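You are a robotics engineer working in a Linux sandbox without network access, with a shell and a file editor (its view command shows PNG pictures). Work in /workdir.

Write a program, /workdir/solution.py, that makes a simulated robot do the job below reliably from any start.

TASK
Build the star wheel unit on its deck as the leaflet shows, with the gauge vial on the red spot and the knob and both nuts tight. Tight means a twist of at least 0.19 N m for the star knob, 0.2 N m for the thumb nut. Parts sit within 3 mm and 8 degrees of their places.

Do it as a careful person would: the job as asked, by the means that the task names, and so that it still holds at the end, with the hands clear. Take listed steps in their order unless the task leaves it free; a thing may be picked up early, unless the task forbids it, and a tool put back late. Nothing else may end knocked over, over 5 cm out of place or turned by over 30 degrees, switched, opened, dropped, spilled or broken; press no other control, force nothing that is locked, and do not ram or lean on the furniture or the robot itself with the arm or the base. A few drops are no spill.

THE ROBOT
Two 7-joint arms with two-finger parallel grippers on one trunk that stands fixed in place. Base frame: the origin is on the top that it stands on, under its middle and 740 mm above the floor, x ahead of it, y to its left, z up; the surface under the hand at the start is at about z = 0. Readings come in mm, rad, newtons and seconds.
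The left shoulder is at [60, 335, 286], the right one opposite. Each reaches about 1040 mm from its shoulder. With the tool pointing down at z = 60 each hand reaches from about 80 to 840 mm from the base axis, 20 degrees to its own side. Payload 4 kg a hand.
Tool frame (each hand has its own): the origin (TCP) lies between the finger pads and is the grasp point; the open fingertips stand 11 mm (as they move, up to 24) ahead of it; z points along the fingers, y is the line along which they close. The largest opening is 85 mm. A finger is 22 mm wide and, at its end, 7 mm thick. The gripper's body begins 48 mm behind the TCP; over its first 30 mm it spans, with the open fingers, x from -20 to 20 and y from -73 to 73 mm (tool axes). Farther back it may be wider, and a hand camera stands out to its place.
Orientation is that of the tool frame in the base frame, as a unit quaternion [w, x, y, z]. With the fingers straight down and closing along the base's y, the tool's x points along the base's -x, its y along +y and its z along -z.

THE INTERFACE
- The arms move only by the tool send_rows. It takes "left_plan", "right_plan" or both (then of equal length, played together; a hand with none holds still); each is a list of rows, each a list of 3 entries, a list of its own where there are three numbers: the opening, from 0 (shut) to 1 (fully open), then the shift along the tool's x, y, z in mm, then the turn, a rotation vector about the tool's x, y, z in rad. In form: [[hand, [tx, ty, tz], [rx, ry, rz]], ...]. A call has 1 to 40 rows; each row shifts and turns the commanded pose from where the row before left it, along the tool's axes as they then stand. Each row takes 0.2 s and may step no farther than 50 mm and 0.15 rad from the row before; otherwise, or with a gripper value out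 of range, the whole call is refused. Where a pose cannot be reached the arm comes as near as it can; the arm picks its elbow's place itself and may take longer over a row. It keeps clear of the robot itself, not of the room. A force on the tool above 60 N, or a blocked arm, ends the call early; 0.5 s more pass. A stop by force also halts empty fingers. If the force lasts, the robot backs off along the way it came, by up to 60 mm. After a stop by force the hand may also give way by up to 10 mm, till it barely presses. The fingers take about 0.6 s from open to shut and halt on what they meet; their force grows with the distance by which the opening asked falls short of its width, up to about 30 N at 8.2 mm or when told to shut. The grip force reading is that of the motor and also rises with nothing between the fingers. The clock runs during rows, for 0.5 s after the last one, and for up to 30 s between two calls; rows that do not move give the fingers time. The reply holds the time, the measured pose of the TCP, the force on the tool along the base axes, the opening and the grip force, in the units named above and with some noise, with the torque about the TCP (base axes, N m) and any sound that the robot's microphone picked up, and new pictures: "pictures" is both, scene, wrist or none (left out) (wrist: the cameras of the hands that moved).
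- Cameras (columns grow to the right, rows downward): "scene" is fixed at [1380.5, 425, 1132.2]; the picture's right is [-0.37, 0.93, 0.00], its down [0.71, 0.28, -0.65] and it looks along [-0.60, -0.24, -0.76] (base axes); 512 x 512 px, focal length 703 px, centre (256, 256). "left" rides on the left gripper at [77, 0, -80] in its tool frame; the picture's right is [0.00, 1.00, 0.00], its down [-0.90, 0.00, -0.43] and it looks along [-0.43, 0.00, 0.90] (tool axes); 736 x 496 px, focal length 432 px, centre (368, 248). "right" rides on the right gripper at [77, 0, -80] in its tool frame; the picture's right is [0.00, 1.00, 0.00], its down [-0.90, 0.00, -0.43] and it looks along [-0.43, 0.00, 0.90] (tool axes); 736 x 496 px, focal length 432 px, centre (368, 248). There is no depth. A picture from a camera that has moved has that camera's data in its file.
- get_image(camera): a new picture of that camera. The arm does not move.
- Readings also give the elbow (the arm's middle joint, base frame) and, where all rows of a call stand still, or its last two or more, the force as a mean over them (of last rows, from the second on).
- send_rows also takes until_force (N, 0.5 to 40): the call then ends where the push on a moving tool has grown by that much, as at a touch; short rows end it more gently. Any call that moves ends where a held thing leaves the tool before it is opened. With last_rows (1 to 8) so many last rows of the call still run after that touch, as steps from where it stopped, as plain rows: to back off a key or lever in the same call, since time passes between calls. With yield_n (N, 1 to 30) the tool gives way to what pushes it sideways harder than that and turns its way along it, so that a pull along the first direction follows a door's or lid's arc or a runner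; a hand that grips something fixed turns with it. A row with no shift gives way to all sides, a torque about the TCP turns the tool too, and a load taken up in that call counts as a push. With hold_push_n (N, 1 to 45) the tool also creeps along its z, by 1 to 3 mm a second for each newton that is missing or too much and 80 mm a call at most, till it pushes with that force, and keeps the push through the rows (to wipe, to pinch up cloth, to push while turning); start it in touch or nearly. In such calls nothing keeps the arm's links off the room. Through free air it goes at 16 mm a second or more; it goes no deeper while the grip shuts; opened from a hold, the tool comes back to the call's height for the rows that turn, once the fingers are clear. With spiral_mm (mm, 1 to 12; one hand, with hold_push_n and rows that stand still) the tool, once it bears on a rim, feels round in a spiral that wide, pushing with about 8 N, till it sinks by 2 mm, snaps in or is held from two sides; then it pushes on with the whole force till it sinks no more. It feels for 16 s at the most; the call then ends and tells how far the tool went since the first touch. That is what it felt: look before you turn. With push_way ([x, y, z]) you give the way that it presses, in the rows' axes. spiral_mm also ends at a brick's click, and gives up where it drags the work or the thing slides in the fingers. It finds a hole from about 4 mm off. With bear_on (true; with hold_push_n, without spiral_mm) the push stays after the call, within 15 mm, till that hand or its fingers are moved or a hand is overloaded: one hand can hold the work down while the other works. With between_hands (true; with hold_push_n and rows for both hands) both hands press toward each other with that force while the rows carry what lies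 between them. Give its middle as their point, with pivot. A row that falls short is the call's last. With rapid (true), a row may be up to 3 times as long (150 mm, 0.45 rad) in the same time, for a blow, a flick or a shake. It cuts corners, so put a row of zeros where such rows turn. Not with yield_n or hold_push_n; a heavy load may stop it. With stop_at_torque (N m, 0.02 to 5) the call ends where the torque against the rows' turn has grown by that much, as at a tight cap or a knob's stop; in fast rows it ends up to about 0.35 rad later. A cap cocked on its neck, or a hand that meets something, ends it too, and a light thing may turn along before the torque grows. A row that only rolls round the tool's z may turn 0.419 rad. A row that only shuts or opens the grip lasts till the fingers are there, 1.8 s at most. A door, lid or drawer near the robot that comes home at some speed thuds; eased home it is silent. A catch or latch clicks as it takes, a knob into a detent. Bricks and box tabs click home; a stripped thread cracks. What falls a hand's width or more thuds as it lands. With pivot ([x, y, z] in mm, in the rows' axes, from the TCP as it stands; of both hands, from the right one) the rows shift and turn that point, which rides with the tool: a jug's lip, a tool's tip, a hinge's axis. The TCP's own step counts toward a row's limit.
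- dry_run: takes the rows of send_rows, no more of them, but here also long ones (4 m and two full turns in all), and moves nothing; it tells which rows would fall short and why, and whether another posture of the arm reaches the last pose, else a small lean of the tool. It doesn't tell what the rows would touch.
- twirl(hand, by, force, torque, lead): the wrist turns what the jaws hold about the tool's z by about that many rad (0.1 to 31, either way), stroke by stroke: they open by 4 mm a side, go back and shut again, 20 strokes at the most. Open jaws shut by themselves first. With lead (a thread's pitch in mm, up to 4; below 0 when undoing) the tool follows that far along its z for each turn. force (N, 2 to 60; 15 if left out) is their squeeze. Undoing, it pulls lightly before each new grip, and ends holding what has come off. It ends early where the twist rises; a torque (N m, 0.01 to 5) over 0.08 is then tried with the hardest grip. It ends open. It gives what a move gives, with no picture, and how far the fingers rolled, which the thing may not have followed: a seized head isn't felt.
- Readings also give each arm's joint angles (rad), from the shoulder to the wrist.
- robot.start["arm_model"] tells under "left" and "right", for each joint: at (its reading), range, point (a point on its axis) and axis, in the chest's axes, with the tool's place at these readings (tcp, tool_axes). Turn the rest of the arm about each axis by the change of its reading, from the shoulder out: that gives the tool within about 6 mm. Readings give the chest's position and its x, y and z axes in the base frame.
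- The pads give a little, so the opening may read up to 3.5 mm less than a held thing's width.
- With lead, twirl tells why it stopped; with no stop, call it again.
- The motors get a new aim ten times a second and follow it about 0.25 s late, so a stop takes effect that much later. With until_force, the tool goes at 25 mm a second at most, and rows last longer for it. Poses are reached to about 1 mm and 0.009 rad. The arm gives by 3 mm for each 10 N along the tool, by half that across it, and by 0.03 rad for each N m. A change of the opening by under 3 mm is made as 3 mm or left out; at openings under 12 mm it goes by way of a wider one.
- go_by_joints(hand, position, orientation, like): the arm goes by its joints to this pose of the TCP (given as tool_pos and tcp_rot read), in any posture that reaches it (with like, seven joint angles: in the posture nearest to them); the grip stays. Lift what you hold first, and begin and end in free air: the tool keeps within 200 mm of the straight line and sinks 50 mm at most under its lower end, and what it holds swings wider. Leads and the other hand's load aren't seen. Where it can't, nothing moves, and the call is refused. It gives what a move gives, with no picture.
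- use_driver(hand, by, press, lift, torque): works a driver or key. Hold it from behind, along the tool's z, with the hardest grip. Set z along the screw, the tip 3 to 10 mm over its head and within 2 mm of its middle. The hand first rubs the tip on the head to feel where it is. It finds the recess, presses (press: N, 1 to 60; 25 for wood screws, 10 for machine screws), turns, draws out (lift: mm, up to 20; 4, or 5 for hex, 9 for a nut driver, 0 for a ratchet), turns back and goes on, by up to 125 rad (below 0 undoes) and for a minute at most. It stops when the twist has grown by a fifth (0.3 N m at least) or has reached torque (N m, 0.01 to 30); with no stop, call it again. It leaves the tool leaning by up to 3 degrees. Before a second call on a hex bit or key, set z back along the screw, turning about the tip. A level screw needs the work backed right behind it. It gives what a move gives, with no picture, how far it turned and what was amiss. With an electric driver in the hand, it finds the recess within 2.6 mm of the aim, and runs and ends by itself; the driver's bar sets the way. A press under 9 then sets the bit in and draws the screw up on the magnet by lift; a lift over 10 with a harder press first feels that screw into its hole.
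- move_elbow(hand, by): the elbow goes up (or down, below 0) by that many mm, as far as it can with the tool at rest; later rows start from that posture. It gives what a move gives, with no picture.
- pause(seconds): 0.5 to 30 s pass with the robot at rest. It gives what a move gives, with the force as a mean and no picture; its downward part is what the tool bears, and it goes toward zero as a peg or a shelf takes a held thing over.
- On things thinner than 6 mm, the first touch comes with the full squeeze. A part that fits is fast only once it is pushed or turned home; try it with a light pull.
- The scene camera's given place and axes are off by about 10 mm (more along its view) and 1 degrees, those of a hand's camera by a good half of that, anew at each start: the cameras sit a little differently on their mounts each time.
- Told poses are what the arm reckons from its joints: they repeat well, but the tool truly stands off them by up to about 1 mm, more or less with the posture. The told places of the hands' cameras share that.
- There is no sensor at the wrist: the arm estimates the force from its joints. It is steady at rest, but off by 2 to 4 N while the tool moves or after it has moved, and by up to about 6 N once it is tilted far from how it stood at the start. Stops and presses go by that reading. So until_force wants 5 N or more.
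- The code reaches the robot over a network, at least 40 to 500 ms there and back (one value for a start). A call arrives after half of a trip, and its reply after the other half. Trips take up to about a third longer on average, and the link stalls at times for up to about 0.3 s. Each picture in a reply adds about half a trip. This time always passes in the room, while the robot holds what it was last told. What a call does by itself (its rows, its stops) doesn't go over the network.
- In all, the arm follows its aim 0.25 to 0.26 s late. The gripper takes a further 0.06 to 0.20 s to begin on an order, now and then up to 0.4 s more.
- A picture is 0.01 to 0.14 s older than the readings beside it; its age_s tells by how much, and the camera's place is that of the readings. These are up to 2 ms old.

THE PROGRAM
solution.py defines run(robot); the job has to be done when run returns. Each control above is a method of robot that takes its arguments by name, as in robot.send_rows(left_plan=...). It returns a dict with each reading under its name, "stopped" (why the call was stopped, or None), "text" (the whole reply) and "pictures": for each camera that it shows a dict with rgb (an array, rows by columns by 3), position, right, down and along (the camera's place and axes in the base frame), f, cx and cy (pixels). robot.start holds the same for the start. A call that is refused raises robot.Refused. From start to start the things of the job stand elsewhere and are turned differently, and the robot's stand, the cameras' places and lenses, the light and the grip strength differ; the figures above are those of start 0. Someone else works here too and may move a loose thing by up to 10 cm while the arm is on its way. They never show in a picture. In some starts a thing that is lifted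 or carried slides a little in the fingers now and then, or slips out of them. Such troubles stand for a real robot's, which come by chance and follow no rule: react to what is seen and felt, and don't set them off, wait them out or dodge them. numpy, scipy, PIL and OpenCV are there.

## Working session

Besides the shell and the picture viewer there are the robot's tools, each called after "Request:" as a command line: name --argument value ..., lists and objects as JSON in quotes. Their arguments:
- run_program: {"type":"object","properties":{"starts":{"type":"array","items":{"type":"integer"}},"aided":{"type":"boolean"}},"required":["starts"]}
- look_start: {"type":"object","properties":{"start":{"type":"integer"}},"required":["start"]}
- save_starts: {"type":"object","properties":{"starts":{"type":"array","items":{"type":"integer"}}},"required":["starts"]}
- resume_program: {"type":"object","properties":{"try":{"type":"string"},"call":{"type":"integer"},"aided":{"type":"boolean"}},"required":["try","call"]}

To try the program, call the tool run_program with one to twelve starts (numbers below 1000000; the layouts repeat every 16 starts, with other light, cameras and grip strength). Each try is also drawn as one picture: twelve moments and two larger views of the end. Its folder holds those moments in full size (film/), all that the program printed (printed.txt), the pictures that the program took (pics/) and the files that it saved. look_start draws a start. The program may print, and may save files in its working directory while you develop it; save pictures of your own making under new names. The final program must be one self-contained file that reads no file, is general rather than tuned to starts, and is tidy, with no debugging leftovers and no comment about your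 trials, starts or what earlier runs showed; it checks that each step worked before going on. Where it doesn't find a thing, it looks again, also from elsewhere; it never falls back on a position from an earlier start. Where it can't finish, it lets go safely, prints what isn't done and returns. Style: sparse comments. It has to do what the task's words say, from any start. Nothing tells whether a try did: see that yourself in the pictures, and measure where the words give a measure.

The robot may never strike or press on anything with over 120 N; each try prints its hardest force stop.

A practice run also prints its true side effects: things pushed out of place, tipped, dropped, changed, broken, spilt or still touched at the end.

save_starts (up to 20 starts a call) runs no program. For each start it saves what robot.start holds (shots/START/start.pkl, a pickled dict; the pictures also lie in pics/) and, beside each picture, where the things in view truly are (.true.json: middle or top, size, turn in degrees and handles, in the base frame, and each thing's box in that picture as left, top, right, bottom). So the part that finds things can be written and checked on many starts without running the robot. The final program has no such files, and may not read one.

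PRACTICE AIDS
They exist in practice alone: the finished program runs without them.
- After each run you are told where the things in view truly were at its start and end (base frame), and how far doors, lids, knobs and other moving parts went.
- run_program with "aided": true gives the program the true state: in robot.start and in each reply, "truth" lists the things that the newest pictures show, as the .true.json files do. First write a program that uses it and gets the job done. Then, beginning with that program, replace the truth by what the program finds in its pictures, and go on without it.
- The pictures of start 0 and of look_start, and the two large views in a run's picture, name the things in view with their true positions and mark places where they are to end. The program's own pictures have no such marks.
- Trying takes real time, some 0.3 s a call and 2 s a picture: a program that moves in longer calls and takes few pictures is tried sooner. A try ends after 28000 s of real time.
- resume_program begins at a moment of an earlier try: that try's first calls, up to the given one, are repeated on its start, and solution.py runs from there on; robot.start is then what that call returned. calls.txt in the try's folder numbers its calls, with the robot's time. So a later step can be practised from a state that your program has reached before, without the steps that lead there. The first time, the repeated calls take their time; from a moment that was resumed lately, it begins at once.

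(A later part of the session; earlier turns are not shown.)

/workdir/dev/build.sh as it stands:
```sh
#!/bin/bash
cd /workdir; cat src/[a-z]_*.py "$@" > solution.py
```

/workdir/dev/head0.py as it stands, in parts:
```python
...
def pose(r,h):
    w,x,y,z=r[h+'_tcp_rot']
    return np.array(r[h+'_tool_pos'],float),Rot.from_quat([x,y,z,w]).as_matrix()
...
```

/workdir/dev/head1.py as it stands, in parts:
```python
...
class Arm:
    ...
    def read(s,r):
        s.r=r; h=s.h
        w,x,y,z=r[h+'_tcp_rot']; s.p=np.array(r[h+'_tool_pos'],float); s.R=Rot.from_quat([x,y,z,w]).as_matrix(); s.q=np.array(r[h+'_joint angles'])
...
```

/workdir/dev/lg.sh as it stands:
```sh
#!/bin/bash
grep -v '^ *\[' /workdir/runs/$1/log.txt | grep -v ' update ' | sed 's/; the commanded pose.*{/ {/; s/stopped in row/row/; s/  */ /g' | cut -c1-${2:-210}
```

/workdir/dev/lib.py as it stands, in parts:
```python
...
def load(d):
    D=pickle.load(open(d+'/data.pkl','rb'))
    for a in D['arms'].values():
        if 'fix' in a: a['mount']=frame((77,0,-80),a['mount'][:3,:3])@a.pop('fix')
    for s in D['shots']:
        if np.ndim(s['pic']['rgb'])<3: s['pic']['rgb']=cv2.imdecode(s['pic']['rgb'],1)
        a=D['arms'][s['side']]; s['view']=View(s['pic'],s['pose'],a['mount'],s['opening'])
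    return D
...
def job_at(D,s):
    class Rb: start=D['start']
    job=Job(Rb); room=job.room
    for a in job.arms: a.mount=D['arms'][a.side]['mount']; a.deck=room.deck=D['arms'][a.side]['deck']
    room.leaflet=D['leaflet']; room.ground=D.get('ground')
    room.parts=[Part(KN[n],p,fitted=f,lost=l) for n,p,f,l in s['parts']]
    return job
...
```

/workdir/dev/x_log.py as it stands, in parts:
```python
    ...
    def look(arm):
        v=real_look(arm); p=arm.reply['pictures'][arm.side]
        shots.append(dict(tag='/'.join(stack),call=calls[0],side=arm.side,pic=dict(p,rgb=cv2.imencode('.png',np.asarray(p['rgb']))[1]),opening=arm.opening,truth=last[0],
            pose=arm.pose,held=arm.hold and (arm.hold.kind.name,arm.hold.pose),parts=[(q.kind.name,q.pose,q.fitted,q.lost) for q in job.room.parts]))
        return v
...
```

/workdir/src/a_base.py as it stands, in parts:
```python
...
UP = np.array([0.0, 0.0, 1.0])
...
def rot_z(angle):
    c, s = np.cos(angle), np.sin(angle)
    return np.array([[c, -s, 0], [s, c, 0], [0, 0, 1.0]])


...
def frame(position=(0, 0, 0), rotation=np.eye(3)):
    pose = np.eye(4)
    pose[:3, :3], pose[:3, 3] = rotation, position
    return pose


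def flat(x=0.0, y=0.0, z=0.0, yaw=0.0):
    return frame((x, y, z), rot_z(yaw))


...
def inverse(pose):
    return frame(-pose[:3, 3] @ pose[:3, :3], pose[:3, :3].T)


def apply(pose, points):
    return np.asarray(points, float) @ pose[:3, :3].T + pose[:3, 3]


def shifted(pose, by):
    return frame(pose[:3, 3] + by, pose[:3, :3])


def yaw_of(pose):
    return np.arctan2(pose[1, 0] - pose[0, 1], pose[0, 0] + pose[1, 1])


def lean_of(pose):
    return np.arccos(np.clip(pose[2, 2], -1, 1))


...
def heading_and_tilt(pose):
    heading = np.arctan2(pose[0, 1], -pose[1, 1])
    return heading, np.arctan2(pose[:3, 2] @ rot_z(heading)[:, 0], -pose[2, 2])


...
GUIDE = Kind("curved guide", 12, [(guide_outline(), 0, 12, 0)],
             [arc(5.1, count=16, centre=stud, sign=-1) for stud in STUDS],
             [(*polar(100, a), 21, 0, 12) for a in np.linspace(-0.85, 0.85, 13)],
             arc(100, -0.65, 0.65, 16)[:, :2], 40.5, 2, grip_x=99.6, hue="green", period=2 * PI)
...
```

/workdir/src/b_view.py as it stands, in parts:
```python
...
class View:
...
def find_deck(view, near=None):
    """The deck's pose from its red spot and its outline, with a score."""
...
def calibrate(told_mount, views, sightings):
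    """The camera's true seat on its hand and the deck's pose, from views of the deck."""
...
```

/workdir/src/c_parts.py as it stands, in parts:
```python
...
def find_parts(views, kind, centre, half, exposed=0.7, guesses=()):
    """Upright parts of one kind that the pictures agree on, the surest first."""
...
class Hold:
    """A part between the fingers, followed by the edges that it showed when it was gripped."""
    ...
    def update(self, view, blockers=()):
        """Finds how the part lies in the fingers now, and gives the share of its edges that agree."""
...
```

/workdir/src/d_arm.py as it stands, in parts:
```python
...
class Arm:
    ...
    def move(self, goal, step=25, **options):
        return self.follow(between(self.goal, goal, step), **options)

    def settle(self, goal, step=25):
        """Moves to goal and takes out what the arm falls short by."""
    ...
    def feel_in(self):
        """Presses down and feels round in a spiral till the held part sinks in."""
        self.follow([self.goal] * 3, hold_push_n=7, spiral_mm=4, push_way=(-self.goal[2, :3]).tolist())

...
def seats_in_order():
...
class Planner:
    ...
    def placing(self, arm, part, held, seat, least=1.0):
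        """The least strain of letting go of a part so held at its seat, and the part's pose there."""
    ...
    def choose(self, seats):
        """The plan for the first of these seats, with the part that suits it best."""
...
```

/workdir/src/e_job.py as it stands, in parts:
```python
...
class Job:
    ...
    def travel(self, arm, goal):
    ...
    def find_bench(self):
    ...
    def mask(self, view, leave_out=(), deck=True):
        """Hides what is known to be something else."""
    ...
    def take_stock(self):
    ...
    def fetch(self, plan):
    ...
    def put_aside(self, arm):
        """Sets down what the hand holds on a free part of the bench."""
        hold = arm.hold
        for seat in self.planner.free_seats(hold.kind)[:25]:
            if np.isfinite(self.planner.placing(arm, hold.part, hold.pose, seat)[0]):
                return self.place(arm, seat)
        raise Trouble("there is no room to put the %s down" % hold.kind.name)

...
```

```bash
cd /workdir; cat > dev/t_acc.py <<'E'
exec(open('/workdir/dev/lib.py').read())
errs={}
for r in sorted(glob.glob('/workdir/runs/'+sys.argv[1]+'*')):
    D=load(r); S=D['shots']; print(r)
    for side in ('left','right'):
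        a=D['arms'][side]; V=[s['view'] for s in S[2:] if s['side']==side and s['tag']=='' and s['call']<70]
        told=frame((77,0,-80),a['mount'][:3,:3]); sg=[(v,find_deck(v,a['deck'])[0]) for v in V]; sg=[x for x in sg if x[1] is not None]
        a['mount'],a['deck'],ag=calibrate(told,V,sg); print('  ',side,len(V),a['deck'][:3,3],'%.2f %.2f'%(np.degrees(yaw_of(a['deck'])),ag))
    hold=None
    for s in S:
        a=D['arms'][s['side']]; v=View(s['pic'],s['pose'],a['mount'],s['opening']); job=job_at(D,s); job.room.deck=a['deck']
        def err(k,pose):
            mid=apply(pose,(82.5 if k is GUIDE else 0,0,k.height/2)); t=min([np.array(t['centre']) for t in s['truth'] if t['name']==k.name] or [mid],key=lambda c:np.linalg.norm(c-mid))
            return (mid-t)@rot_z(heading_and_tilt(v.tool)[0])
        if s['tag']=='fetch/close_look':
            p=min([p for p in job.room.parts if not p.fitted],key=lambda p:np.linalg.norm(p.grip_point-v.tool[:3,3]))
            if p.pose[2,3]>6: part=None; continue
            p.pose[2,3]=a['deck'][2,3]-12; p.pose=flat(*p.pose[:3,3],yaw_of(p.pose))
            f=find_parts([job.mask(v,[p],deck=False)],p.kind,p.grip_point,40,0.3,[p.pose]); part=f[0] if f else None
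            if part: e0=err(p.kind,part.pose)
        elif s['tag']=='fetch' and part:
            hold=Hold(v,part); new=True
        elif 'check_hold' in s['tag'] and hold and new and part:
            sh=hold.update(v); k=hold.kind; e=err(k,v.tool@hold.pose); new=False
            print('     %-16s %-5s tilt %5.2f score %.2f look %s held %s y %.2f share %.2f'%(k.name,s['side'],heading_and_tilt(v.tool)[1],part.score,e0,e,apply(hold.pose,(k.grip_x,0,0))[1],sh))
            errs.setdefault(k.name,[]).append(np.r_[e0,e])
for k,e in errs.items(): print(k.ljust(18),len(e),np.mean(e,0),np.std(e,0))
E
time python dev/t_acc.py 023
```

```text
/workdir/runs/023_start48
   left 7 [598.72   0.12  12.66] 90.03 0.87
   right 7 [599.62   0.08  12.44] 89.94 0.88
     bronze collar    right tilt  0.50 score 0.87 look [-0.12 -0.08  0.38] held [-0.15  0.44  0.99] y -0.62 share 0.86
     white star wheel left  tilt  0.50 score 0.93 look [-1.12 -0.42  0.5 ] held [-1.65  0.77  0.08] y -0.08 share 0.86
     black spacer     left  tilt -0.00 score 0.77 look [0.22 0.84 0.65] held [-0.86 -0.79  0.08] y 0.09 share 0.72
     blue star wheel  left  tilt  0.50 score 0.88 look [-1.34 -0.75  0.53] held [-1.06  0.41  1.13] y 0.01 share 0.84
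/workdir/runs/023_start49
   left 7 [549.78   0.13  11.8 ] 89.90 0.86
   right 7 [551.07   0.39  12.46] 90.02 0.83
     bronze collar    right tilt  0.49 score 0.92 look [ 1.35 -0.07  0.45] held [ 0.2   0.29 -0.07] y 0.09 share 0.80
     white star wheel left  tilt  0.25 score 0.94 look [ 0.16 -0.49 -0.06] held [-0.51  0.19  0.27] y -0.08 share 0.84
     black spacer     right tilt -0.00 score 0.84 look [ 1.24 -0.3   0.43] held [ 0.99 -0.22  0.15] y 0.17 share 0.87
     blue star wheel  left  tilt  0.49 score 0.93 look [ 0.16 -0.57 -0.31] held [ 0.06  0.35 -0.51] y -0.08 share 0.86
     steel sleeve     left  tilt -0.00 score 0.95 look [ 0.08  0.36 -0.21] held [ 0.71 -0.11 -0.49] y -0.15 share 0.95
     steel sleeve     left  tilt  0.00 score 0.96 look [ 0.86 -0.26 -0.2 ] held [-0.48 -0.46 -0.48] y 0.01 share 0.95
     curved guide     left  tilt  0.01 score 0.96 look [-0.85  0.64 -0.21] held [-0.32 -0.11 -0.4 ] y -0.33 share 0.91
     thumb nut        left  tilt -0.00 score 0.77 look [-0.07  0.24 -0.19] held [ 0.1  -0.28 -0.31] y -0.07 share 0.80
/workdir/runs/023_start51
   left 7 [499.75   0.18  12.43] 90.04 0.78
   right 7 [499.98  -0.74  12.32] 90.01 0.84
     bronze collar    right tilt  0.50 score 0.89 look [-0.58 -1.08  0.27] held [ 0.94 -0.9   0.39] y 0.08 share 0.71
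     white star wheel left  tilt -0.00 score 0.88 look [-0.57 -1.03  0.48] held [-1.31 -0.04  0.69] y 0.27 share 0.90
     black spacer     left  tilt  0.01 score 0.78 look [ 0.3  -0.67  0.41] held [ 0.65 -0.23  1.12] y 0.26 share 0.73
     blue star wheel  left  tilt  0.50 score 0.85 look [-0.91 -0.72  0.32] held [ 0.02 -0.15 -0.31] y 0.33 share 0.83
     steel sleeve     left  tilt -0.00 score 0.93 look [-0.56 -0.45  0.41] held [ 0.15 -0.23  0.32] y 0.40 share 0.73
     steel sleeve     left  tilt  0.00 score 0.91 look [-0.2   0.32  0.41] held [ 0.06 -0.13 -0.37] y 0.47 share 0.88
     curved guide     left  tilt -0.26 score 0.93 look [-0.19 -0.55  0.38] held [-0.57 -0.35  0.55] y 0.22 share 0.80
     thumb nut        left  tilt -0.01 score 0.91 look [-0.69  0.27  0.46] held [-0.7   0.07  0.35] y 0.20 share 0.94
     thumb nut        left  tilt -0.00 score 0.92 look [ 0.13 -0.19  0.45] held [-0.09 -0.59  0.44] y 0.21 share 0.90
/workdir/runs/023_start57
   left 7 [600.51  -0.73  11.62] 90.07 0.82
   right 7 [600.18   0.28  11.85] 90.03 0.87
     bronze collar    left  tilt -0.50 score 0.91 look [ 0.82  0.22 -0.42] held [-0.13  0.14 -1.1 ] y 0.07 share 0.93
     white star wheel left  tilt -0.00 score 0.93 look [ 0.7  -0.52 -0.49] held [-0.24  0.03 -0.3 ] y -0.04 share 0.91
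     black spacer     left  tilt  0.00 score 0.83 look [ 0.2  -0.11 -0.39] held [-0.03  0.   -0.43] y 0.01 share 0.82
     blue star wheel  left  tilt  0.50 score 0.91 look [ 0.77 -0.21 -0.51] held [ 0.38 -0.72 -0.9 ] y 0.10 share 0.92
     steel sleeve     left  tilt -0.00 score 0.92 look [ 1.18 -0.7  -0.4 ] held [ 1.04 -0.17 -0.03] y 0.03 share 0.88
     steel sleeve     left  tilt -0.01 score 0.92 look [ 0.91 -0.11 -0.4 ] held [ 0.35 -0.25 -0.49] y 0.17 share 0.93
     curved guide     left  tilt  0.01 score 0.95 look [-0.35  0.51 -0.42] held [-0.42 -0.54 -0.6 ] y -0.09 share 0.93
     thumb nut        left  tilt -0.00 score 0.93 look [ 0.45  0.02 -0.36] held [ 0.87 -0.24 -0.06] y 0.08 share 0.84
/workdir/runs/023_start62
   left 7 [600.59  -0.29  12.18] 89.90 0.84
   right 7 [599.8   -0.27  12.45] 90.06 0.86
     bronze collar    left  tilt -0.51 score 0.89 look [1.3  0.21 0.11] held [ 0.52 -0.28  0.92] y -0.05 share 0.96
     white star wheel left  tilt  0.26 score 0.95 look [0.65 0.75 0.1 ] held [-0.02 -0.27  0.32] y -0.14 share 0.92
     black spacer     left  tilt  0.00 score 0.79 look [0.71 0.1  0.15] held [ 0.79  0.   -0.32] y -0.08 share 0.74
     blue star wheel  left  tilt  0.85 score 0.93 look [0.29 0.3  0.2 ] held [ 0.3  -0.12 -0.32] y -0.10 share 0.91
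     steel sleeve     left  tilt -0.01 score 0.94 look [ 0.39 -0.4   0.19] held [0.35 0.54 0.18] y -0.06 share 0.92
     steel sleeve     left  tilt -0.00 score 0.94 look [ 0.99 -0.23  0.17] held [-0.3   0.03  0.27] y 0.06 share 0.92
     steel sleeve     left  tilt -0.00 score 0.93 look [ 0.57 -0.13  0.16] held [ 1.04 -0.31  0.37] y 0.00 share 0.97
     curved guide     left  tilt  0.26 score 0.96 look [-0.26  1.36  0.13] held [ 0.4   0.34 -0.03] y -0.33 share 1.00
     thumb nut        left  tilt -0.00 score 0.91 look [-0.05  0.23  0.18] held [-0.07  0.04  0.06] y -0.02 share 0.93
     thumb nut        left  tilt -0.00 score 0.92 look [ 0.8  -0.3   0.18] held [ 0.47  0.57 -0.31] y -0.14 share 0.95
     thumb nut        left  tilt  0.00 score 0.91 look [0.43 0.46 0.18] held [-0.15 -0.36 -0.12] y -0.13 share 0.87
     thumb nut        left  tilt -0.00 score 0.92 look [0.16 0.19 0.18] held [ 0.31  0.54 -0.02] y 0.05 share 0.94
     thumb nut        left  tilt -0.01 score 0.91 look [ 0.24 -0.    0.18] held [ 0.66 -0.15  0.19] y -0.21 share 0.95
     thumb nut        left  tilt  0.00 score 0.91 look [0.17 0.59 0.18] held [ 0.57  0.6  -0.32] y -0.06 share 0.91
     thumb nut        left  tilt -0.00 score 0.91 look [0.15 0.21 0.18] held [0.27 0.29 0.49] y -0.22 share 0.92
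     thumb nut        left  tilt  0.00 score 0.92 look [0.79 0.75 0.18] held [ 0.32  0.62 -0.11] y -0.27 share 0.94
/workdir/runs/023_start63
   left 7 [350.07  49.65  11.39] -179.96 0.87
   right 7 [350.26  50.27  11.61] 179.99 0.85
     bronze collar    right tilt -0.50 score 0.93 look [ 0.67 -0.34 -0.45] held [-0.08 -0.24 -0.32] y 0.33 share 0.92
     white star wheel right tilt  0.26 score 0.95 look [ 0.51 -0.66 -0.44] held [-0.47 -0.23 -0.74] y 0.15 share 0.84
     black spacer     left  tilt  0.01 score 0.77 look [ 0.45 -0.13 -0.62] held [ 0.74  0.52 -1.11] y -0.01 share 0.83
     blue star wheel  left  tilt -0.00 score 0.92 look [-0.08  0.07 -0.76] held [-0.37 -0.32 -0.44] y -0.04 share 0.94
     steel sleeve     left  tilt -0.00 score 0.91 look [ 0.27  0.24 -0.62] held [ 0.27  0.19 -0.68] y 0.02 share 0.95
     steel sleeve     left  tilt -0.27 score 0.89 look [ 0.26 -0.03 -0.62] held [ 0.74 -0.09 -0.33] y -0.02 share 0.97
     curved guide     right tilt -0.00 score 0.95 look [ 0.1  -0.   -0.41] held [ 0.65 -0.44 -1.13] y 0.02 share 0.99
     thumb nut        left  tilt  0.00 score 0.68 look [ 0.52  0.25 -0.61] held [ 0.25 -0.44 -0.27] y 0.16 share 0.75
     thumb nut        right tilt  0.00 score 0.91 look [ 0.47 -0.81 -0.38] held [-0.33  0.   -0.95] y 0.35 share 0.95
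     red gauge vial   left  tilt  0.01 score 0.90 look [ 0.3  -0.07 -1.16] held [-0.22 -0.37 -0.7 ] y -0.25 share 0.92
     clamp disc       right tilt -0.26 score 0.89 look [ 0.62 -0.38 -0.44] held [ 0.49 -0.67 -1.01] y 0.36 share 0.95
     star knob        left  tilt  0.26 score 0.73 look [ 0.08 -0.   -0.61] held [ 0.19 -0.18 -0.7 ] y 0.10 share 0.85
     star knob        left  tilt  0.00 score 0.69 look [ 0.21 -0.   -0.62] held [-0.34 -0.32 -0.55] y -0.02 share 0.90
bronze collar      6 [ 0.57 -0.19  0.06  0.22 -0.09  0.13] [0.71 0.44 0.36 0.4  0.44 0.73]
white star wheel   6 [ 0.05 -0.4   0.01 -0.7   0.07  0.05] [0.68 0.55 0.39 0.58 0.35 0.46]
black spacer       6 [ 0.52 -0.04  0.11  0.38 -0.12 -0.09] [0.36 0.46 0.46 0.64 0.39 0.68]
blue star wheel    6 [-0.18 -0.31 -0.09 -0.11 -0.09 -0.22] [0.72 0.4  0.47 0.49 0.39 0.64]
steel sleeve       11 [ 0.43 -0.13 -0.1   0.36 -0.09 -0.16] [0.51 0.32 0.37 0.47 0.26 0.37]
curved guide       5 [-0.31  0.39 -0.11 -0.05 -0.22 -0.32] [0.31 0.64 0.31 0.49 0.31 0.56]
thumb nut          14 [ 0.25  0.14  0.06  0.18  0.05 -0.07] [0.37 0.38 0.31 0.4  0.4  0.36]
red gauge vial     1 [ 0.3  -0.07 -1.16 -0.22 -0.37 -0.7 ] [0. 0. 0. 0. 0. 0.]
clamp disc         1 [ 0.62 -0.38 -0.44  0.49 -0.67 -1.01] [0. 0. 0. 0. 0. 0.]
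star knob          2 [ 0.14 -0.   -0.61 -0.07 -0.25 -0.63] [0.06 0.   0.01 0.27 0.07 0.07]
real	0m46.041s
user	0m42.932s
sys	0m3.030s
```

```bash
cd /workdir; cat > dev/x_spiral.py <<'E'
def DEV_RUN(job):
    job.find_bench()
    for arm in job.arms: job.calibrate(arm)
    job.take_stock()
    order=seats_in_order(); rng=np.random.default_rng(1)
    even=job.robot.start['right_tool_pos'][0]
    for i in (9,8,4,0,5,1):
        seat=order[i][0]; kind=seat.kind
        plan=job.planner.choose(order[i]); job.fetch(plan); arm=plan.arm; hold=arm.hold
        _,tgt=job.planner.placing(arm,plan.part,hold.pose,seat,-1)
        def above(d): return shifted(tgt,d)@inverse(hold.pose)
        def rel(): return (arm.pose@hold.pose)[:3,3]-tgt[:3,3]
        def tr():
            m=(arm.pose@hold.pose)[:3,3]; t=min([t for t in arm.reply.get('truth',[]) if t['name']==kind.name] or [dict(centre=0,tilt=0)],key=lambda t:np.linalg.norm(t['centre']-m)); return t['centre'],t['tilt']
        job.travel(arm,above((0,0,seat.rise+10))); hold.update(arm.look())
        if i in (9,4):
            for k in range(6):
                d=np.r_[rng.normal(0,1.5,2),0]
                arm.move(above((*rng.normal(0,20,2),seat.rise+30)),25); arm.move(above(d+(0,0,seat.rise+22)),25)
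                if k%2:
                    arm.settle(above(d+(0,0,seat.rise+14))); e1=rel()-d; arm.move(above(d+(0,0,seat.rise+6)),4,until_force=8); LOG('A',e1[:2],(rel()-d)[:2])
                else:
                    es=[]; off=np.zeros(3)
                    for z in (14,10,8,6):
                        arm.move(above(d-off+(0,0,seat.rise+z)),4,until_force=8); e=(rel()-d)*(1,1,0); es.append(e[:2]); off+=0.7*e
                    LOG('B',*es)
        for dx,dy in ((0,0),(2.5,0),(0,-2.5),(-2.5,2.5)):
            arm.settle(above((dx,dy,seat.rise+4)))
            arm.move(above((dx,dy,0)),4,until_force=6)
            LOG('touch',kind.name,dx,dy,rel(),arm.force,tr())
            if rel()[2]>5:
                arm.feel_in(); r=arm.reply
                LOG('spiral',rel(),arm.force,tr(),r.get('the %s tool went since the first touch'%arm.side))
            arm.move(shifted(arm.pose,UP*(seat.rise+10-rel()[2])),6); sh=hold.update(arm.look())
            LOG('up',rel(),arm.force,tr(),'%.2f'%sh,np.degrees(lean_of(arm.pose@hold.pose)))
        job.put_aside(arm)
E
dev/build.sh dev/x_log.py dev/x_spiral.py
```

```text
(no output)
```

Request:
run_program --starts '[65,63]' --aided true

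```text
start 65: the program ran to its end; ended at 416 s after 211 calls; force stops 0; side effects: none; picture: runs/025_start65/film.png
truly, at the start (base frame, mm): bronze collar middle [510.0, 202.0, 5.0], turned -87.0 degrees; white star wheel middle [804.0, 127.0, 11.0], turned 154.0 degrees; black spacer middle [283.0, 251.0, 7.0], turned -42.0 degrees; blue star wheel middle [835.0, -46.0, 11.0], turned 174.0 degrees; curved guide middle [237.0, -125.0, 6.0], turned -173.0 degrees; red gauge vial middle [656.0, 199.0, 39.0], turned 145.0 degrees; clamp disc middle [532.0, -132.0, 5.0], turned 71.0 degrees; steel sleeve middle [560.0, 184.0, 11.0], turned 75.0 degrees; steel sleeve middle [259.0, -220.0, 11.0], turned 34.0 degrees; star knob middle [305.0, 19.0, 14.0], turned 54.0 degrees; thumb nut middle [405.0, -37.0, 13.0], turned -44.0 degrees; thumb nut middle [177.0, -18.0, 13.0], turned 76.0 degrees; leaflet middle [610.0, -290.0, 133.0], turned 179.0 degrees
truly, at the end (base frame, mm): bronze collar middle [510.0, 202.0, 5.0], turned -87.0 degrees; white star wheel middle [804.0, 127.0, 11.0], turned 154.0 degrees; black spacer middle [283.0, 251.0, 7.0], turned -42.0 degrees; blue star wheel middle [835.0, -46.0, 11.0], turned 174.0 degrees; curved guide middle [237.0, -125.0, 6.0], turned -173.0 degrees; red gauge vial middle [656.0, 199.0, 39.0], turned 145.0 degrees; clamp disc middle [532.0, -132.0, 5.0], turned 71.0 degrees; steel sleeve middle [560.0, 184.0, 11.0], turned 75.0 degrees; steel sleeve middle [259.0, -220.0, 11.0], turned 34.0 degrees; star knob middle [550.0, 0.0, 113.0], turned 33.0 degrees; thumb nut middle [405.0, -37.0, 13.0], turned -44.0 degrees; leaflet middle [610.0, -290.0, 133.0], turned 179.0 degrees
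hold.pose))
    ~~~~~~~~~~~^^^^^^^^^^^^^^^^^^^^^^^^^^^^^^^^^^^^^^^^^^^^^^^^^^^^^^^^^^^^^^^^^^^^^^
  File "solution.py", line 1641, in g
    try: r=f(self,*a,**k)
           ~^^^^^^^^^^^^^
  File "solution.py", line 1214, in travel
    if self.sweep(arm, poses or [goal]):
       ~~~~~~~~~~^^^^^^^^^^^^^^^^^^^^^^
  File "solution.py", line 1231, in sweep
    if not arm.follow(poses[:count]):
           ~~~~~~~~~~^^^^^^^^^^^^^^^
  File "solution.py", line 819, in follow
    raise part.lose(self.pose[:3, 3], "slipped out of the fingers")
<run_path>.Trouble: the star knob slipped out of the fingers

time 415.6 calls 211 real 336

start 63: the program ran to its end; ended at 774 s after 414 calls; force stops 0; side effects: none; picture: runs/025_start63/film.png
truly, at the start (base frame, mm): bronze collar middle [358.0, -130.0, 5.0], turned 117.0 degrees; white star wheel middle [230.0, 305.0, 11.0], turned 137.0 degrees; black spacer middle [478.0, -74.0, 7.0], turned 21.0 degrees; blue star wheel middle [422.0, 294.0, 11.0], turned 109.0 degrees; curved guide middle [608.0, -281.0, 6.0], turned 179.0 degrees; red gauge vial middle [398.0, 499.0, 39.0], turned -156.0 degrees; clamp disc middle [171.0, -81.0, 5.0], turned 174.0 degrees; steel sleeve middle [190.0, -237.0, 11.0], turned 20.0 degrees; steel sleeve middle [374.0, -251.0, 11.0], turned -15.0 degrees; star knob middle [271.0, -386.0, 14.0], turned 134.0 degrees; thumb nut middle [447.0, -238.0, 13.0], turned -103.0 degrees; thumb nut middle [254.0, -255.0, 13.0], turned 127.0 degrees; leaflet middle [633.0, 43.0, 133.0], turned -88.0 degrees
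truly, at the end (base frame, mm): bronze collar middle [331.0, -229.0, 5.0], turned 99.0 degrees; white star wheel middle [230.0, 305.0, 11.0], turned 137.0 degrees; black spacer middle [478.0, -74.0, 7.0], turned 21.0 degrees; blue star wheel middle [422.0, 294.0, 11.0], turned 109.0 degrees; curved guide middle [607.0, -283.0, 6.0], turned 178.0 degrees; red gauge vial middle [398.0, 499.0, 39.0], turned -156.0 degrees; clamp disc middle [329.0, -350.0, 5.0], turned 111.0 degrees; steel sleeve middle [190.0, -237.0, 11.0], turned 20.0 degrees; steel sleeve middle [330.0, 410.0, 11.0], turned 65.0 degrees; star knob middle [250.0, -150.0, 14.0], turned 179.0 degrees; thumb nut middle [447.0, -238.0, 13.0], turned -103.0 degrees; thumb nut middle [254.0, -255.0, 13.0], turned 127.0 degrees; leaflet middle [633.0, 43.0, 133.0], turned -88.0 degrees
ve((0,0,seat.rise+10))); hold.update(arm.look())
    ~~~~~~~~~~^^^^^^^^^^^^^^^^^^^^^^^^^^^^^^^
  File "solution.py", line 1641, in g
    try: r=f(self,*a,**k)
           ~^^^^^^^^^^^^^
  File "solution.py", line 1214, in travel
    if self.sweep(arm, poses or [goal]):
       ~~~~~~~~~~^^^^^^^^^^^^^^^^^^^^^^
  File "solution.py", line 1231, in sweep
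    if not arm.follow(poses[:count]):
           ~~~~~~~~~~^^^^^^^^^^^^^^^
  File "solution.py", line 819, in follow
    raise part.lose(self.pose[:3, 3], "slipped out of the fingers")
<run_path>.Trouble: the curved guide slipped out of the fingers

time 774.2 calls 414 real 654
```

```bash
cd /workdir; for s in 65 63; do dev/lg.sh 025_start$s 200 | grep -vE 'close_look|force on the tool changed|check_hold|take_stock' | sed 's/STOP send_rows row 3 (\(left\|right\) hand)://' | cut -c1-170; done
```

```text
 250.8 #126 choose -> left star knob head -1.07 tilt 0.00 spare 16 cost 0.00 
 293.1 #142 fetch left star knob head -1.07 tilt 0.00 spare 16 cost 0.00 -> open 46.0 grip 29 f [-0.3 0.1 -0.5] change [0. 0. 0.] [0. 0. 0.] at [305.14 19.46 54.4 ] TRUE 
 303.8 #150 B [-0.34 0.43] [0.16 0.33] [0.36 0.03] [0.16 0.13]
 309.8 #157 A [-1.08 0.29] [-0.88 -0.01]
 315.2 #163 B [-0.57 -0.18] [0.43 0.12] [-0.36 -0.38] [-0.17 0.62]
 321.2 #170 A [-0.62 0.24] [-0.32 0.74]
 326.7 #176 B [0.22 0.03] [-0.78 1.03] [-0.08 -0.17] [ 0.12 -0.07]
 331.2 #181 A [-0.09 -0.54] [ 0.41 -1.24]
 335.8 #186 touch star knob 0 0 [-0.19 0.18 9.31] [ 1.3 -0.3 0.7] ([550.0, 0.0, 114.0], 0)
 353.0 #187 spiral [-0.1 0.04 9.61] [0.18 0.23 7.19] ([550.0, 0.0, 114.0], 0) [-0.1, 0.2, 0.2]
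 354.8 #189 up [-2.63 -0.02 15.3 ] [ 0.67 0.11 -0.02] ([547.0, 1.0, 119.0], 1) 0.87 1.7009954900993416
 359.4 #194 touch star knob 2.5 0 [ 3.01 0.21 10.39] [0.7 1.5 0.7] ([553.0, 0.0, 114.0], 1)
 367.1 #195  it sank and bears again, or is held from two sides {'hold_push_n': 7, 'spiral_mm': 4, 'push_way': [-0.0, -0.0, 1.0]}
 367.1 #195 spiral [-0.15 0.28 10.19] [-0.11 0.93 6.48] ([550.0, 0.0, 114.0], 0) [-3.6, 0.1, -0.3]
 368.9 #197 up [ 0.33 0.31 19.73] [ 0.32 -0.17 0.09] ([550.0, 0.0, 124.0], 0) 0.88 0.4265263264463786
 371.1 #199 touch star knob 0 -2.5 [-0.02 -2.73 10.42] [0.5 0.3 1.4] ([550.0, -3.0, 114.0], 1)
 388.4 #200 spiral [0.47 0.25 9.44] [1. 0.38 6.52] ([550.0, 0.0, 114.0], 0) [-0.4, 3.3, -1.0]
 390.1 #202 up [-5.02 6.37 13.82] [ 1.34 -0.09 1.46] ([544.0, 6.0, 118.0], 0) 0.71 1.0780929986405805
 394.8 #207 touch star knob -2.5 2.5 [-2.76 2.11 10.5 ] [0.9 0. 1.2] ([547.0, 2.0, 115.0], 1)
 412.0 #208 spiral [-0.21 0.16 9.61] [1.06 0.38 6.74] ([550.0, 0.0, 114.0], 0) [2.3, -1.2, -1.0]
 413.8 #210 up [-0.08 -0.07 9.54] [ 8.09 -4.33 -5.83] ([550.0, 0.0, 114.0], 0) 0.83 0.8502335577518854
 413.8 #210 put_aside: left
 415.6 #211 STOP send_rows row 6 (left hand): the held thing left the tool {}
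 415.6 #211 travel !! the star knob slipped out of the fingers
 415.6 #211 place !! the star knob slipped out of the fingers
 415.6 #211 put_aside !! the star knob slipped out of the fingers
 415.6 #211 Traceback (most recent call last):
 File "solution.py", line 1673, in run
 try: DEV_RUN(job)
 ~~~~~~~^^^^^
 File "solution.py", line 1715, in DEV_RUN
 job.put_aside(arm)
 ~~~~~~~~~~~~~^^^^^
 File "solution.py", line 1641, in g
 try: r=f(self,*a,**k)
 ~^^^^^^^^^^^^^
 File "solution.py", line 1495, in put_aside
 return self.place(arm, seat)
 ~~~~~~~~~~^^^^^^^^^^^
 File "solution.py", line 1641, in g
 try: r=f(self,*a,**k)
 ~^^^^^^^^^^^^^
 File "solution.py", line 1459, in place
 self.travel(arm, shifted(target, UP * (seat.rise + 10)) @ inverse(arm.hold.pose))
 ~~~~~~~~~~~^^^^^^^^^^^^^^^^^^^^^^^^^^^^^^^^^^^^^^^^^^^^^^^^^^^^^^^^^^^^^^^^^^^^^^
 File "solution.py", line 1641, in g
 try: r=f(self,*a,**k)
 ~^^^^^^^^^^^^^
 File "solution.py", line 1214, in travel
 if self.sweep(arm, poses or [goal]):
 ~~~~~~~~~~^^^^^^^^^^^^^^^^^^^^^^
 File "solution.py", line 1231, in sweep
 if not arm.follow(poses[:count]):
 ~~~~~~~~~~^^^^^^^^^^^^^^^
 File "solution.py", line 819, in follow
 raise part.lose(self.pose[:3, 3], "slipped out of the fingers")
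<run_path>.Trouble: the star knob slipped out of the fingers

 196.9 #71 travel !! the right hand found no clear way
 230.5 #81 choose -> left star knob head -1.92 tilt 0.26 spare 16 cost 0.61 RELAY 
 281.3 #100 fetch left star knob head -1.92 tilt 0.26 spare 16 cost 0.61 RELAY -> open 46.0 grip 23 f [ 0.6 -0.4 -1.2] change [0. 0. 0.] [0. 0. 0.] at [ 271.78 -385.95 53
 294.3 #108 B [ 0.62 -1.02] [-0.05 0.09] [-0.15 0.09] [-0.05 -0.01]
 300.3 #115 A [ 0.4 -0.74] [ 0.7 -0.34]
 305.8 #121 B [ 0.51 -0.78] [-0.08 -0.32] [0.52 0.48] [ 0.02 -0.42]
 311.8 #128 A [-0.26 0.27] [-0.46 0.58]
 317.3 #134 B [-0.72 0.45] [-0.12 0.55] [ 0.48 -0.45] [ 0.18 -0.85]
 323.5 #141 A [-0.2 -0.56] [ 0. -0.17]
 326.4 #144 touch star knob 0 0 [-0.07 0.09 8.92] [ 0.1 -1.2 -0.3] ([350.0, 50.0, 114.0], 0)
 343.6 #145 spiral [0.12 0.55 8.24] [ 0.28 -0.37 5.83] ([350.0, 50.0, 114.0], 0) [-0.2, -0.3, -0.6]
 345.4 #147 up [-4.98 -2.44 17.58] [ 0.03 -1.44 -1.41] ([345.0, 47.0, 122.0], 1) 0.79 1.1223902067225004
 350.2 #152 touch star knob 2.5 0 [ 2.47 -0.67 9.44] [ 0.8 -0.1 0.4] ([353.0, 49.0, 114.0], 1)
 355.5 #153  it sank and bears again, or is held from two sides {'hold_push_n': 7, 'spiral_mm': 4, 'push_way': [-0.2540172842817935, 0.0010569956899399227, 0.967199101
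 355.5 #153 spiral [-0.08 0.5 8.77] [-0.61 1.02 5.67] ([350.0, 50.0, 114.0], 0) [-3.3, 0.8, -0.7]
 357.3 #155 up [ 0.71 -0.13 20.04] [-0.24 0.16 -0.59] ([350.0, 50.0, 124.0], 1) 0.78 1.3629701978846718
 362.0 #160 touch star knob 0 -2.5 [ 0.15 -0. 9.38] [2.5 3.7 0.9] ([350.0, 50.0, 114.0], 0)
 379.1 #161 spiral [0.28 0.2 8.68] [ 0.3 -0.45 5.53] ([350.0, 50.0, 114.0], 0) [0.1, -0.2, -0.8]
 380.9 #163 up [-1.1 -6. 17.79] [ 0.77 -0.03 -1.38] ([348.0, 44.0, 121.0], 0) 0.74 1.5046517694560908
 385.6 #168 touch star knob -2.5 2.5 [-2.26 2.36 10.74] [ 0.6 -0.5 0.7] ([347.0, 52.0, 115.0], 1)
 402.8 #169 spiral [ 0.65 -0.13 9.93] [ 0.01 -1.34 5.98] ([350.0, 50.0, 114.0], 0) [2.9, -2.4, -0.8]
 404.8 #171 up [ 2.74 -3.37 16.61] [ 1.11 -0.81 -1.05] ([351.0, 47.0, 119.0], 0) 0.77 2.0425731215470466
 404.8 #171 put_aside: left
 415.5 #178 lower left seat[100. 200. -12.] [ 249.88 -149.94 0.09] -> open 44.9 grip 21 f [0.9 0.3 5.1] change [-1.73 -0.56 1.28] [-1.35 4.31 10.02] at [ 249.96 -149.85 1
 418.7 #181 put_aside left -> 
 418.7 #181 choose -> right clamp disc head 1.15 tilt -0.26 spare 16 cost 0.91 
 449.0 #201 fetch right clamp disc head 1.15 tilt -0.26 spare 16 cost 0.91 -> open 42.1 grip 23 f [-1.3 -0.6 -0.8] change [0. 0. 0.] [0. 0. 0.] at [170.13 -80.72 44.63] T
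 458.9 #208 touch clamp disc 0 0 [-0.24 0.23 -0.74] [-0.9 1. 0.9] ([350.0, 50.0, 85.0], 0)
 461.5 #210 up [ 0.04 0.51 29.55] [-1.41 -0.22 -0.3 ] ([350.0, 51.0, 115.0], 0) 0.97 0.2187141295019648
 466.0 #215 touch clamp disc 2.5 0 [ 1.89 -0.11 19.45] [-1.5 -1.1 0.1] ([352.0, 50.0, 105.0], 1)
 469.9 #216  it sank and bears again, or is held from two sides {'hold_push_n': 7, 'spiral_mm': 4, 'push_way': [0.2474520782596689, -0.0038101260503360934, 0.96889264
 469.9 #216 spiral [ 0.09 -0.71 -1.25] [-2.56 -0.74 3.25] ([350.0, 49.0, 84.0], 0) [-1.6, -0.9, -20.4]
 472.5 #218 up [ 0.18 -0.71 29.83] [-0.89 -0.27 0.63] ([350.0, 50.0, 115.0], 0) 0.99 0.32305264025327085
 477.0 #222 touch clamp disc 0 -2.5 [-0.12 -0.98 1.22] [-1.7 3.2 2.6] ([350.0, 49.0, 86.0], 0)
 479.6 #224 up [ 0.14 -1.49 30.22] [-0.43 -0.81 -0.81] ([351.0, 49.0, 115.0], 1) 0.99 0.7399365813675303
 484.3 #229 touch clamp disc -2.5 2.5 [-2.43 2.18 19.71] [-1.1 0. 0.8] ([348.0, 52.0, 105.0], 2)
 489.7 #230  it sank and bears again, or is held from two sides {'hold_push_n': 7, 'spiral_mm': 4, 'push_way': [0.23808819591275537, -0.011930789430559613, 0.97117025
 489.7 #230 spiral [-0.54 -0.78 -1.38] [-1.29 -0.27 4.91] ([350.0, 50.0, 84.0], 0) [1.8, -2.8, -20.9]
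 492.5 #232 up [-0.75 -0.67 30.32] [-0.62 0.51 -0.23] ([350.0, 50.0, 116.0], 0) 0.98 0.4359643200969816
 492.5 #232 put_aside: right
 504.7 #239 lower right seat[ 20. 400. -12.] [ 330. -349.66 -0.44] -> open 41.6 grip 22 f [-1.8 -0.4 6.3] change [-0.14 -0.3 0.43] [-0.88 0.29 0. ] at [ 330.11 -349.69 4.
 508.4 #242 put_aside right -> 
 508.4 #242 choose -> left steel sleeve head -1.07 tilt 0.00 spare 16 cost 0.00 
 538.6 #262 fetch left steel sleeve head -1.07 tilt 0.00 spare 16 cost 0.00 -> open 20.0 grip 23 f [ 0.5 -1.8 -1.2] change [0. 0. 0.] [0. 0. 0.] at [ 374.6 -250.79 50.58]
 548.4 #270 B [-0.11 0.82] [0.31 0.44] [-0.01 -0.24] [-0.11 0.22]
 553.3 #275 A [-0.28 -0.12] [-0.08 -0.22]
 558.7 #281 B [-0.36 -0.21] [ 0.21 -0.16] [-0.09 -0.06] [-0.16 0.59]
 562.1 #285 A [ 0.34 -0.17] [-0.39 -0.02]
 567.6 #291 B [-0.32 -0.27] [-0.19 -0.22] [-0.02 0.63] [-0.19 0.18]
 573.7 #298 A [-0.51 -0.45] [-0.51 0.05]
 580.1 #303 touch steel sleeve 0 0 [ 0.1 -0.03 0.62] [ 0.2 -4. 0.9] ([275.0, -22.0, 24.0], 0)
 583.6 #305 up [-0.04 0.4 56.53] [-0.17 -0.96 -1.31] ([275.0, -22.0, 80.0], 0) 1.00 0.11011440305351548
 588.9 #310 touch steel sleeve 2.5 0 [ 0.58 -0.59 30.53] [-2.7 -0.2 0.6] ([276.0, -22.0, 54.0], 0)
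 599.8 #311  it sank and bears again, or is held from two sides {'hold_push_n': 7, 'spiral_mm': 4, 'push_way': [0.006192519987722936, -0.0012816936752116249, 0.9999800
 599.8 #311 spiral [ 0.79 -1.05 -0.87] [-2.59 -0.62 4.95] ([275.0, -23.0, 23.0], 0) [-0.4, -0.7, -0.3]
 603.2 #313 up [-0.3 -0.22 56.78] [ 0.36 -0.66 -0.23] ([275.0, -23.0, 80.0], 0) 1.00 0.55940777984415
 607.9 #318 touch steel sleeve 0 -2.5 [ 0.01 -2.41 44.38] [ 0.2 -0.7 0.5] ([275.0, -24.0, 68.0], 0)
 613.6 #319  it sank and bears again, or is held from two sides {'hold_push_n': 7, 'spiral_mm': 4, 'push_way': [0.0027353485268237247, 0.0007223561215679332, 0.9999959
 613.6 #319 spiral [ 0.27 -0.05 -1.02] [0.24 0.56 2.21] ([275.0, -22.0, 23.0], 0) [0.1, 1.9, -44.7]
 617.0 #321 up [-0.3 0.18 56.32] [-0.29 -1.04 -0.41] ([275.0, -22.0, 80.0], 0) 1.00 0.6657792405213334
 621.6 #326 touch steel sleeve -2.5 2.5 [-2.73 2.58 45.31] [-0.3 -1.5 0.8] ([272.0, -20.0, 69.0], 1)
 627.8 #327  it sank and bears again, or is held from two sides {'hold_push_n': 7, 'spiral_mm': 4, 'push_way': [0.00373187368488491, 0.002468562367737712, 0.9999899896
 627.8 #327 spiral [ 0.84 -0.33 -0.79] [ 0.2 -1.6 2.64] ([276.0, -22.0, 23.0], 0) [3.5, -2.8, -46.2]
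 631.3 #329 up [ 0.65 -0.26 56.04] [ 0.05 -0.35 -0.63] ([276.0, -23.0, 80.0], 0) 0.99 0.16556840279392707
 631.3 #329 put_aside: left
 643.9 #336 lower left seat[ 20. -360. -12.] [330.47 409.98 0.09] -> open 20.0 grip 22 f [-0.9 -1.5 5.9] change [-0.12 0.33 0.51] [0.13 0.08 0. ] at [330.41 410.23 10.39]
 647.1 #339 put_aside left -> 
 647.1 #339 choose -> right bronze collar head 0.59 tilt -0.50 spare 16 cost 1.75 
 675.1 #359 fetch right bronze collar head 0.59 tilt -0.50 spare 16 cost 1.75 -> open 41.6 grip 23 f [-2.1 -0.2 -0.5] change [0. 0. 0.] [0. 0. 0.] at [ 357.71 -130.42 44.
 688.1 #366 touch bronze collar 0 0 [-0.12 0.12 0.13] [-1.2 -0.5 1.6] ([350.0, 50.0, 17.0], 0)
 692.9 #368 up [ 0.98 0.9 98.23] [-0.89 -0.46 -0.49] ([351.0, 51.0, 115.0], 0) 0.93 0.320846673378468
 697.2 #371 touch bronze collar 2.5 0 [ 1.14 0.03 62.3 ] [-3.7 0.2 1.5] ([352.0, 50.0, 79.0], 1)
 703.7 #372  it sank and bears again, or is held from two sides {'hold_push_n': 7, 'spiral_mm': 4, 'push_way': [0.4712300049309419, -0.00126024070597483, 0.8820094638
 703.7 #372 spiral [ 0.41 -0.47 -0.47] [-2.81 0.06 2.19] ([351.0, 50.0, 17.0], 0) [-1.1, -0.2, -62.5]
 708.5 #374 up [ 0.11 -1.21 98.54] [-0.96 -0.58 0.37] ([350.0, 49.0, 116.0], 0) 0.95 0.31227344999639745
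 714.6 #376 touch bronze collar 0 -2.5 [-0.01 -1.08 1.12] [-4.3 2.9 2.1] ([350.0, 49.0, 18.0], 1)
 719.5 #378 up [ 0.33 -2.18 98.51] [-2.28 -0.71 0.63] ([351.0, 48.0, 116.0], 1) 0.94 0.3630860929933547
 723.7 #381 touch bronze collar -2.5 2.5 [-1.01 0.91 62.56] [-0.6 -2.1 2.2] ([349.0, 51.0, 80.0], 1)
 730.4 #382  it sank and bears again, or is held from two sides {'hold_push_n': 7, 'spiral_mm': 4, 'push_way': [0.48365981681705117, -0.022150448552086283, 0.87497573
 730.4 #382 spiral [-0.32 0.53 -0.19] [-0.72 -1.12 2.35] ([350.0, 51.0, 17.0], 1) [0.9, -1.5, -62.4]
 735.2 #384 up [-0.27 0.95 98.05] [-1.5 -0.23 0.29] ([350.0, 51.0, 115.0], 1) 0.96 1.0142032827151168
 735.2 #384 put_aside: right
 746.1 #391 lower right seat[ 20. 280. -12.] [ 330.04 -229.66 -0.44] -> open 41.6 grip 23 f [-1.7 -1.4 6. ] change [-0.2 -0.11 -3.39] [ 0.2 -0.32 0. ] at [ 330.52 -228.94
 749.8 #394 put_aside right -> 
 749.8 #394 choose -> right curved guide head -0.01 tilt 0.00 spare 16 cost 0.09 
 772.2 #413 fetch right curved guide head -0.01 tilt 0.00 spare 16 cost 0.09 -> open 40.5 grip 23 f [-1.6 -0.1 -0.2] change [0. 0. 0.] [0. 0. 0.] at [ 607.26 -280.68 45.7
 774.2 #414 STOP send_rows row 6 (right hand): the held thing left the tool {}
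 774.2 #414 SOUND ['heard: thud']
 774.2 #414 travel !! the curved guide slipped out of the fingers
 774.2 #414 Traceback (most recent call last):
 File "solution.py", line 1673, in run
 try: DEV_RUN(job)
 ~~~~~~~^^^^^
 File "solution.py", line 1694, in DEV_RUN
 job.travel(arm,above((0,0,seat.rise+10))); hold.update(arm.look())
 ~~~~~~~~~~^^^^^^^^^^^^^^^^^^^^^^^^^^^^^^^
 File "solution.py", line 1641, in g
 try: r=f(self,*a,**k)
 ~^^^^^^^^^^^^^
 File "solution.py", line 1214, in travel
 if self.sweep(arm, poses or [goal]):
 ~~~~~~~~~~^^^^^^^^^^^^^^^^^^^^^^
 File "solution.py", line 1231, in sweep
 if not arm.follow(poses[:count]):
 ~~~~~~~~~~^^^^^^^^^^^^^^^
 File "solution.py", line 819, in follow
 raise part.lose(self.pose[:3, 3], "slipped out of the fingers")
<run_path>.Trouble: the curved guide slipped out of the fingers
```

```bash
cd /workdir; cat > /tmp/a.py <<'E'
exec(open('/workdir/dev/lib.py').read())
D=pickle.load(open('/workdir/runs/025_start65/data.pkl','rb')); T=D['trace']
for c,n,k,x in T:
    if c in(186,187,200,208,209):
        print(c,{a:b for a,b in k.items() if 'plan' not in a},{a:b for a,b in x.items() if not a.startswith(('right','chest','left_joint','left_elb'))})
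E
python /tmp/a.py; grep -n "B \|A " runs/025*/log.txt | wc -l; dev/lg.sh 025_start63 | sed -n '1,8p'; tail -3 runs/025_start63/calls.txt; sed -n '60,75p' runs/025_start63/calls.txt | cut -c1-200
```

```text
186 {'until_force': 6} {'stopped': "stopped in row 4 (left hand): the force on the tool changed by as much as was asked; the commanded pose now lies on the row's line, as far along as the tool got", 'time_s': 335.8, 'left_tool_pos': [550.3, 0.4, 134.0], 'left_tcp_rot': [0.003, 0.967, -0.256, 0.0], 'left_ft_force': [1.3, -0.3, 0.7], 'left_wrist_torque': [0.15, 0.23, -0.1], 'left_opening': 46.0, 'left_grasp_force': 28.5, "left joints allow a turn about the tool's z of": [3.665, -3.665], 'stopped in row 4 (left hand)': "the force on the tool changed by as much as was asked; the commanded pose now lies on the row's line, as far along as the tool got"}
187 {'hold_push_n': 7, 'spiral_mm': 4, 'push_way': [-0.00153502679301323, -0.0057983238626710685, 0.9999820114047697]} {'stopped': None, 'time_s': 353.0, 'left_tool_pos': [550.2, 0.6, 134.3], 'left_tcp_rot': [0.007, 0.969, -0.247, 0.004], 'left_ft_force': [4.2, -0.2, 6.4], 'left_mean force': [0.18, 0.23, 7.19], 'left_wrist_torque': [0.09, -0.11, -0.21], 'left_opening': 46.0, 'left_grasp_force': 28.2, "left joints allow a turn about the tool's z of": [3.665, -3.665], 'the left tool went since the first touch': [-0.1, 0.2, 0.2]}
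200 {'hold_push_n': 7, 'spiral_mm': 4, 'push_way': [-0.000963575063397042, 0.004366074561118548, 0.9999900044080562]} {'stopped': None, 'time_s': 388.4, 'left_tool_pos': [549.5, 0.6, 134.8], 'left_tcp_rot': [-0.003, 0.968, -0.25, 0.011], 'left_ft_force': [9.6, -5.2, 5.0], 'left_mean force': [1.0, 0.38, 6.52], 'left_wrist_torque': [0.12, -0.09, -0.08], 'left_opening': 45.6, 'left_grasp_force': 28.1, "left joints allow a turn about the tool's z of": [3.665, -3.665], 'the left tool went since the first touch': [-0.4, 3.3, -1.0]}
208 {'hold_push_n': 7, 'spiral_mm': 4, 'push_way': [-0.005837761870966645, 0.009697571503073535, 0.9999359367695917]} {'stopped': None, 'time_s': 412.0, 'left_tool_pos': [549.1, 0.9, 134.9], 'left_tcp_rot': [0.003, 0.969, -0.247, 0.008], 'left_ft_force': [6.5, -2.4, 6.3], 'left_mean force': [1.06, 0.38, 6.74], 'left_wrist_torque': [0.01, -0.29, 0.06], 'left_opening': 45.6, 'left_grasp_force': 27.1, "left joints allow a turn about the tool's z of": [3.665, -3.665], 'the left tool went since the first touch': [2.3, -1.2, -1.0]}
209 {} {'stopped': None, 'time_s': 413.0, 'left_tool_pos': [549.1, 1.0, 134.9], 'left_tcp_rot': [0.004, 0.967, -0.255, 0.009], 'left_ft_force': [8.0, -4.5, -5.7], 'left_wrist_torque': [0.42, -0.36, -0.01], 'left_opening': 45.6, 'left_grasp_force': 27.4, "left joints allow a turn about the tool's z of": [3.665, -3.665]}
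18
 196.9 #71 travel !! the right hand found no clear way
 230.5 #81 take_stock -> wheel 0.94 wheel 0.81 guide 0.97 collar 0.93 knob 0.84 disc 0.94 spacer 0.74 sleeve 0.96 sleeve 0.95 nut 0.93 nut 0.92 vial 0.67
 230.5 #81 choose -> left star knob head -1.92 tilt 0.26 spare 16 cost 0.61 RELAY 
 264.5 #84 close_look left star knob [ 270.98 -385.84 13.58] 44 TRUE [271.0, -386.0, 14.0] yaw 134.0 tilt 0 -> 0.95 
 268.6 #89 close_look left star knob [ 271.28 -385.78 13.59] 44 TRUE [271.0, -386.0, 14.0] yaw 134.0 tilt 0 -> 0.31 
 281.3 #100 fetch left star knob head -1.92 tilt 0.26 spare 16 cost 0.61 RELAY -> open 46.0 grip 23 f [ 0.6 -0.4 -1.2] change [0. 0. 0.] [0. 0. 0.] at [ 271.78 -385.95 53.88] TRUE [272.0, -386.0, 54.0] yaw 134.
 294.3 #108 B [ 0.62 -1.02] [-0.05 0.09] [-0.15 0.09] [-0.05 -0.01]
 300.3 #115 A [ 0.4 -0.74] [ 0.7 -0.34]
412 770.7 s send_rows
413 772.2 s send_rows
414 774.2 s send_rows
60 170.4 s send_rows
61 171.2 s send_rows
62 175.5 s send_rows
63 176.3 s send_rows
64 182.1 s send_rows
65 182.9 s send_rows
66 188.0 s send_rows
67 193.4 s send_rows
68 194.2 s send_rows
69 195.2 s send_rows
70 196.1 s send_rows
71 196.9 s send_rows
72 202.4 s send_rows
73 209.7 s send_rows
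74 210.4 s send_rows
75 217.8 s send_rows
```

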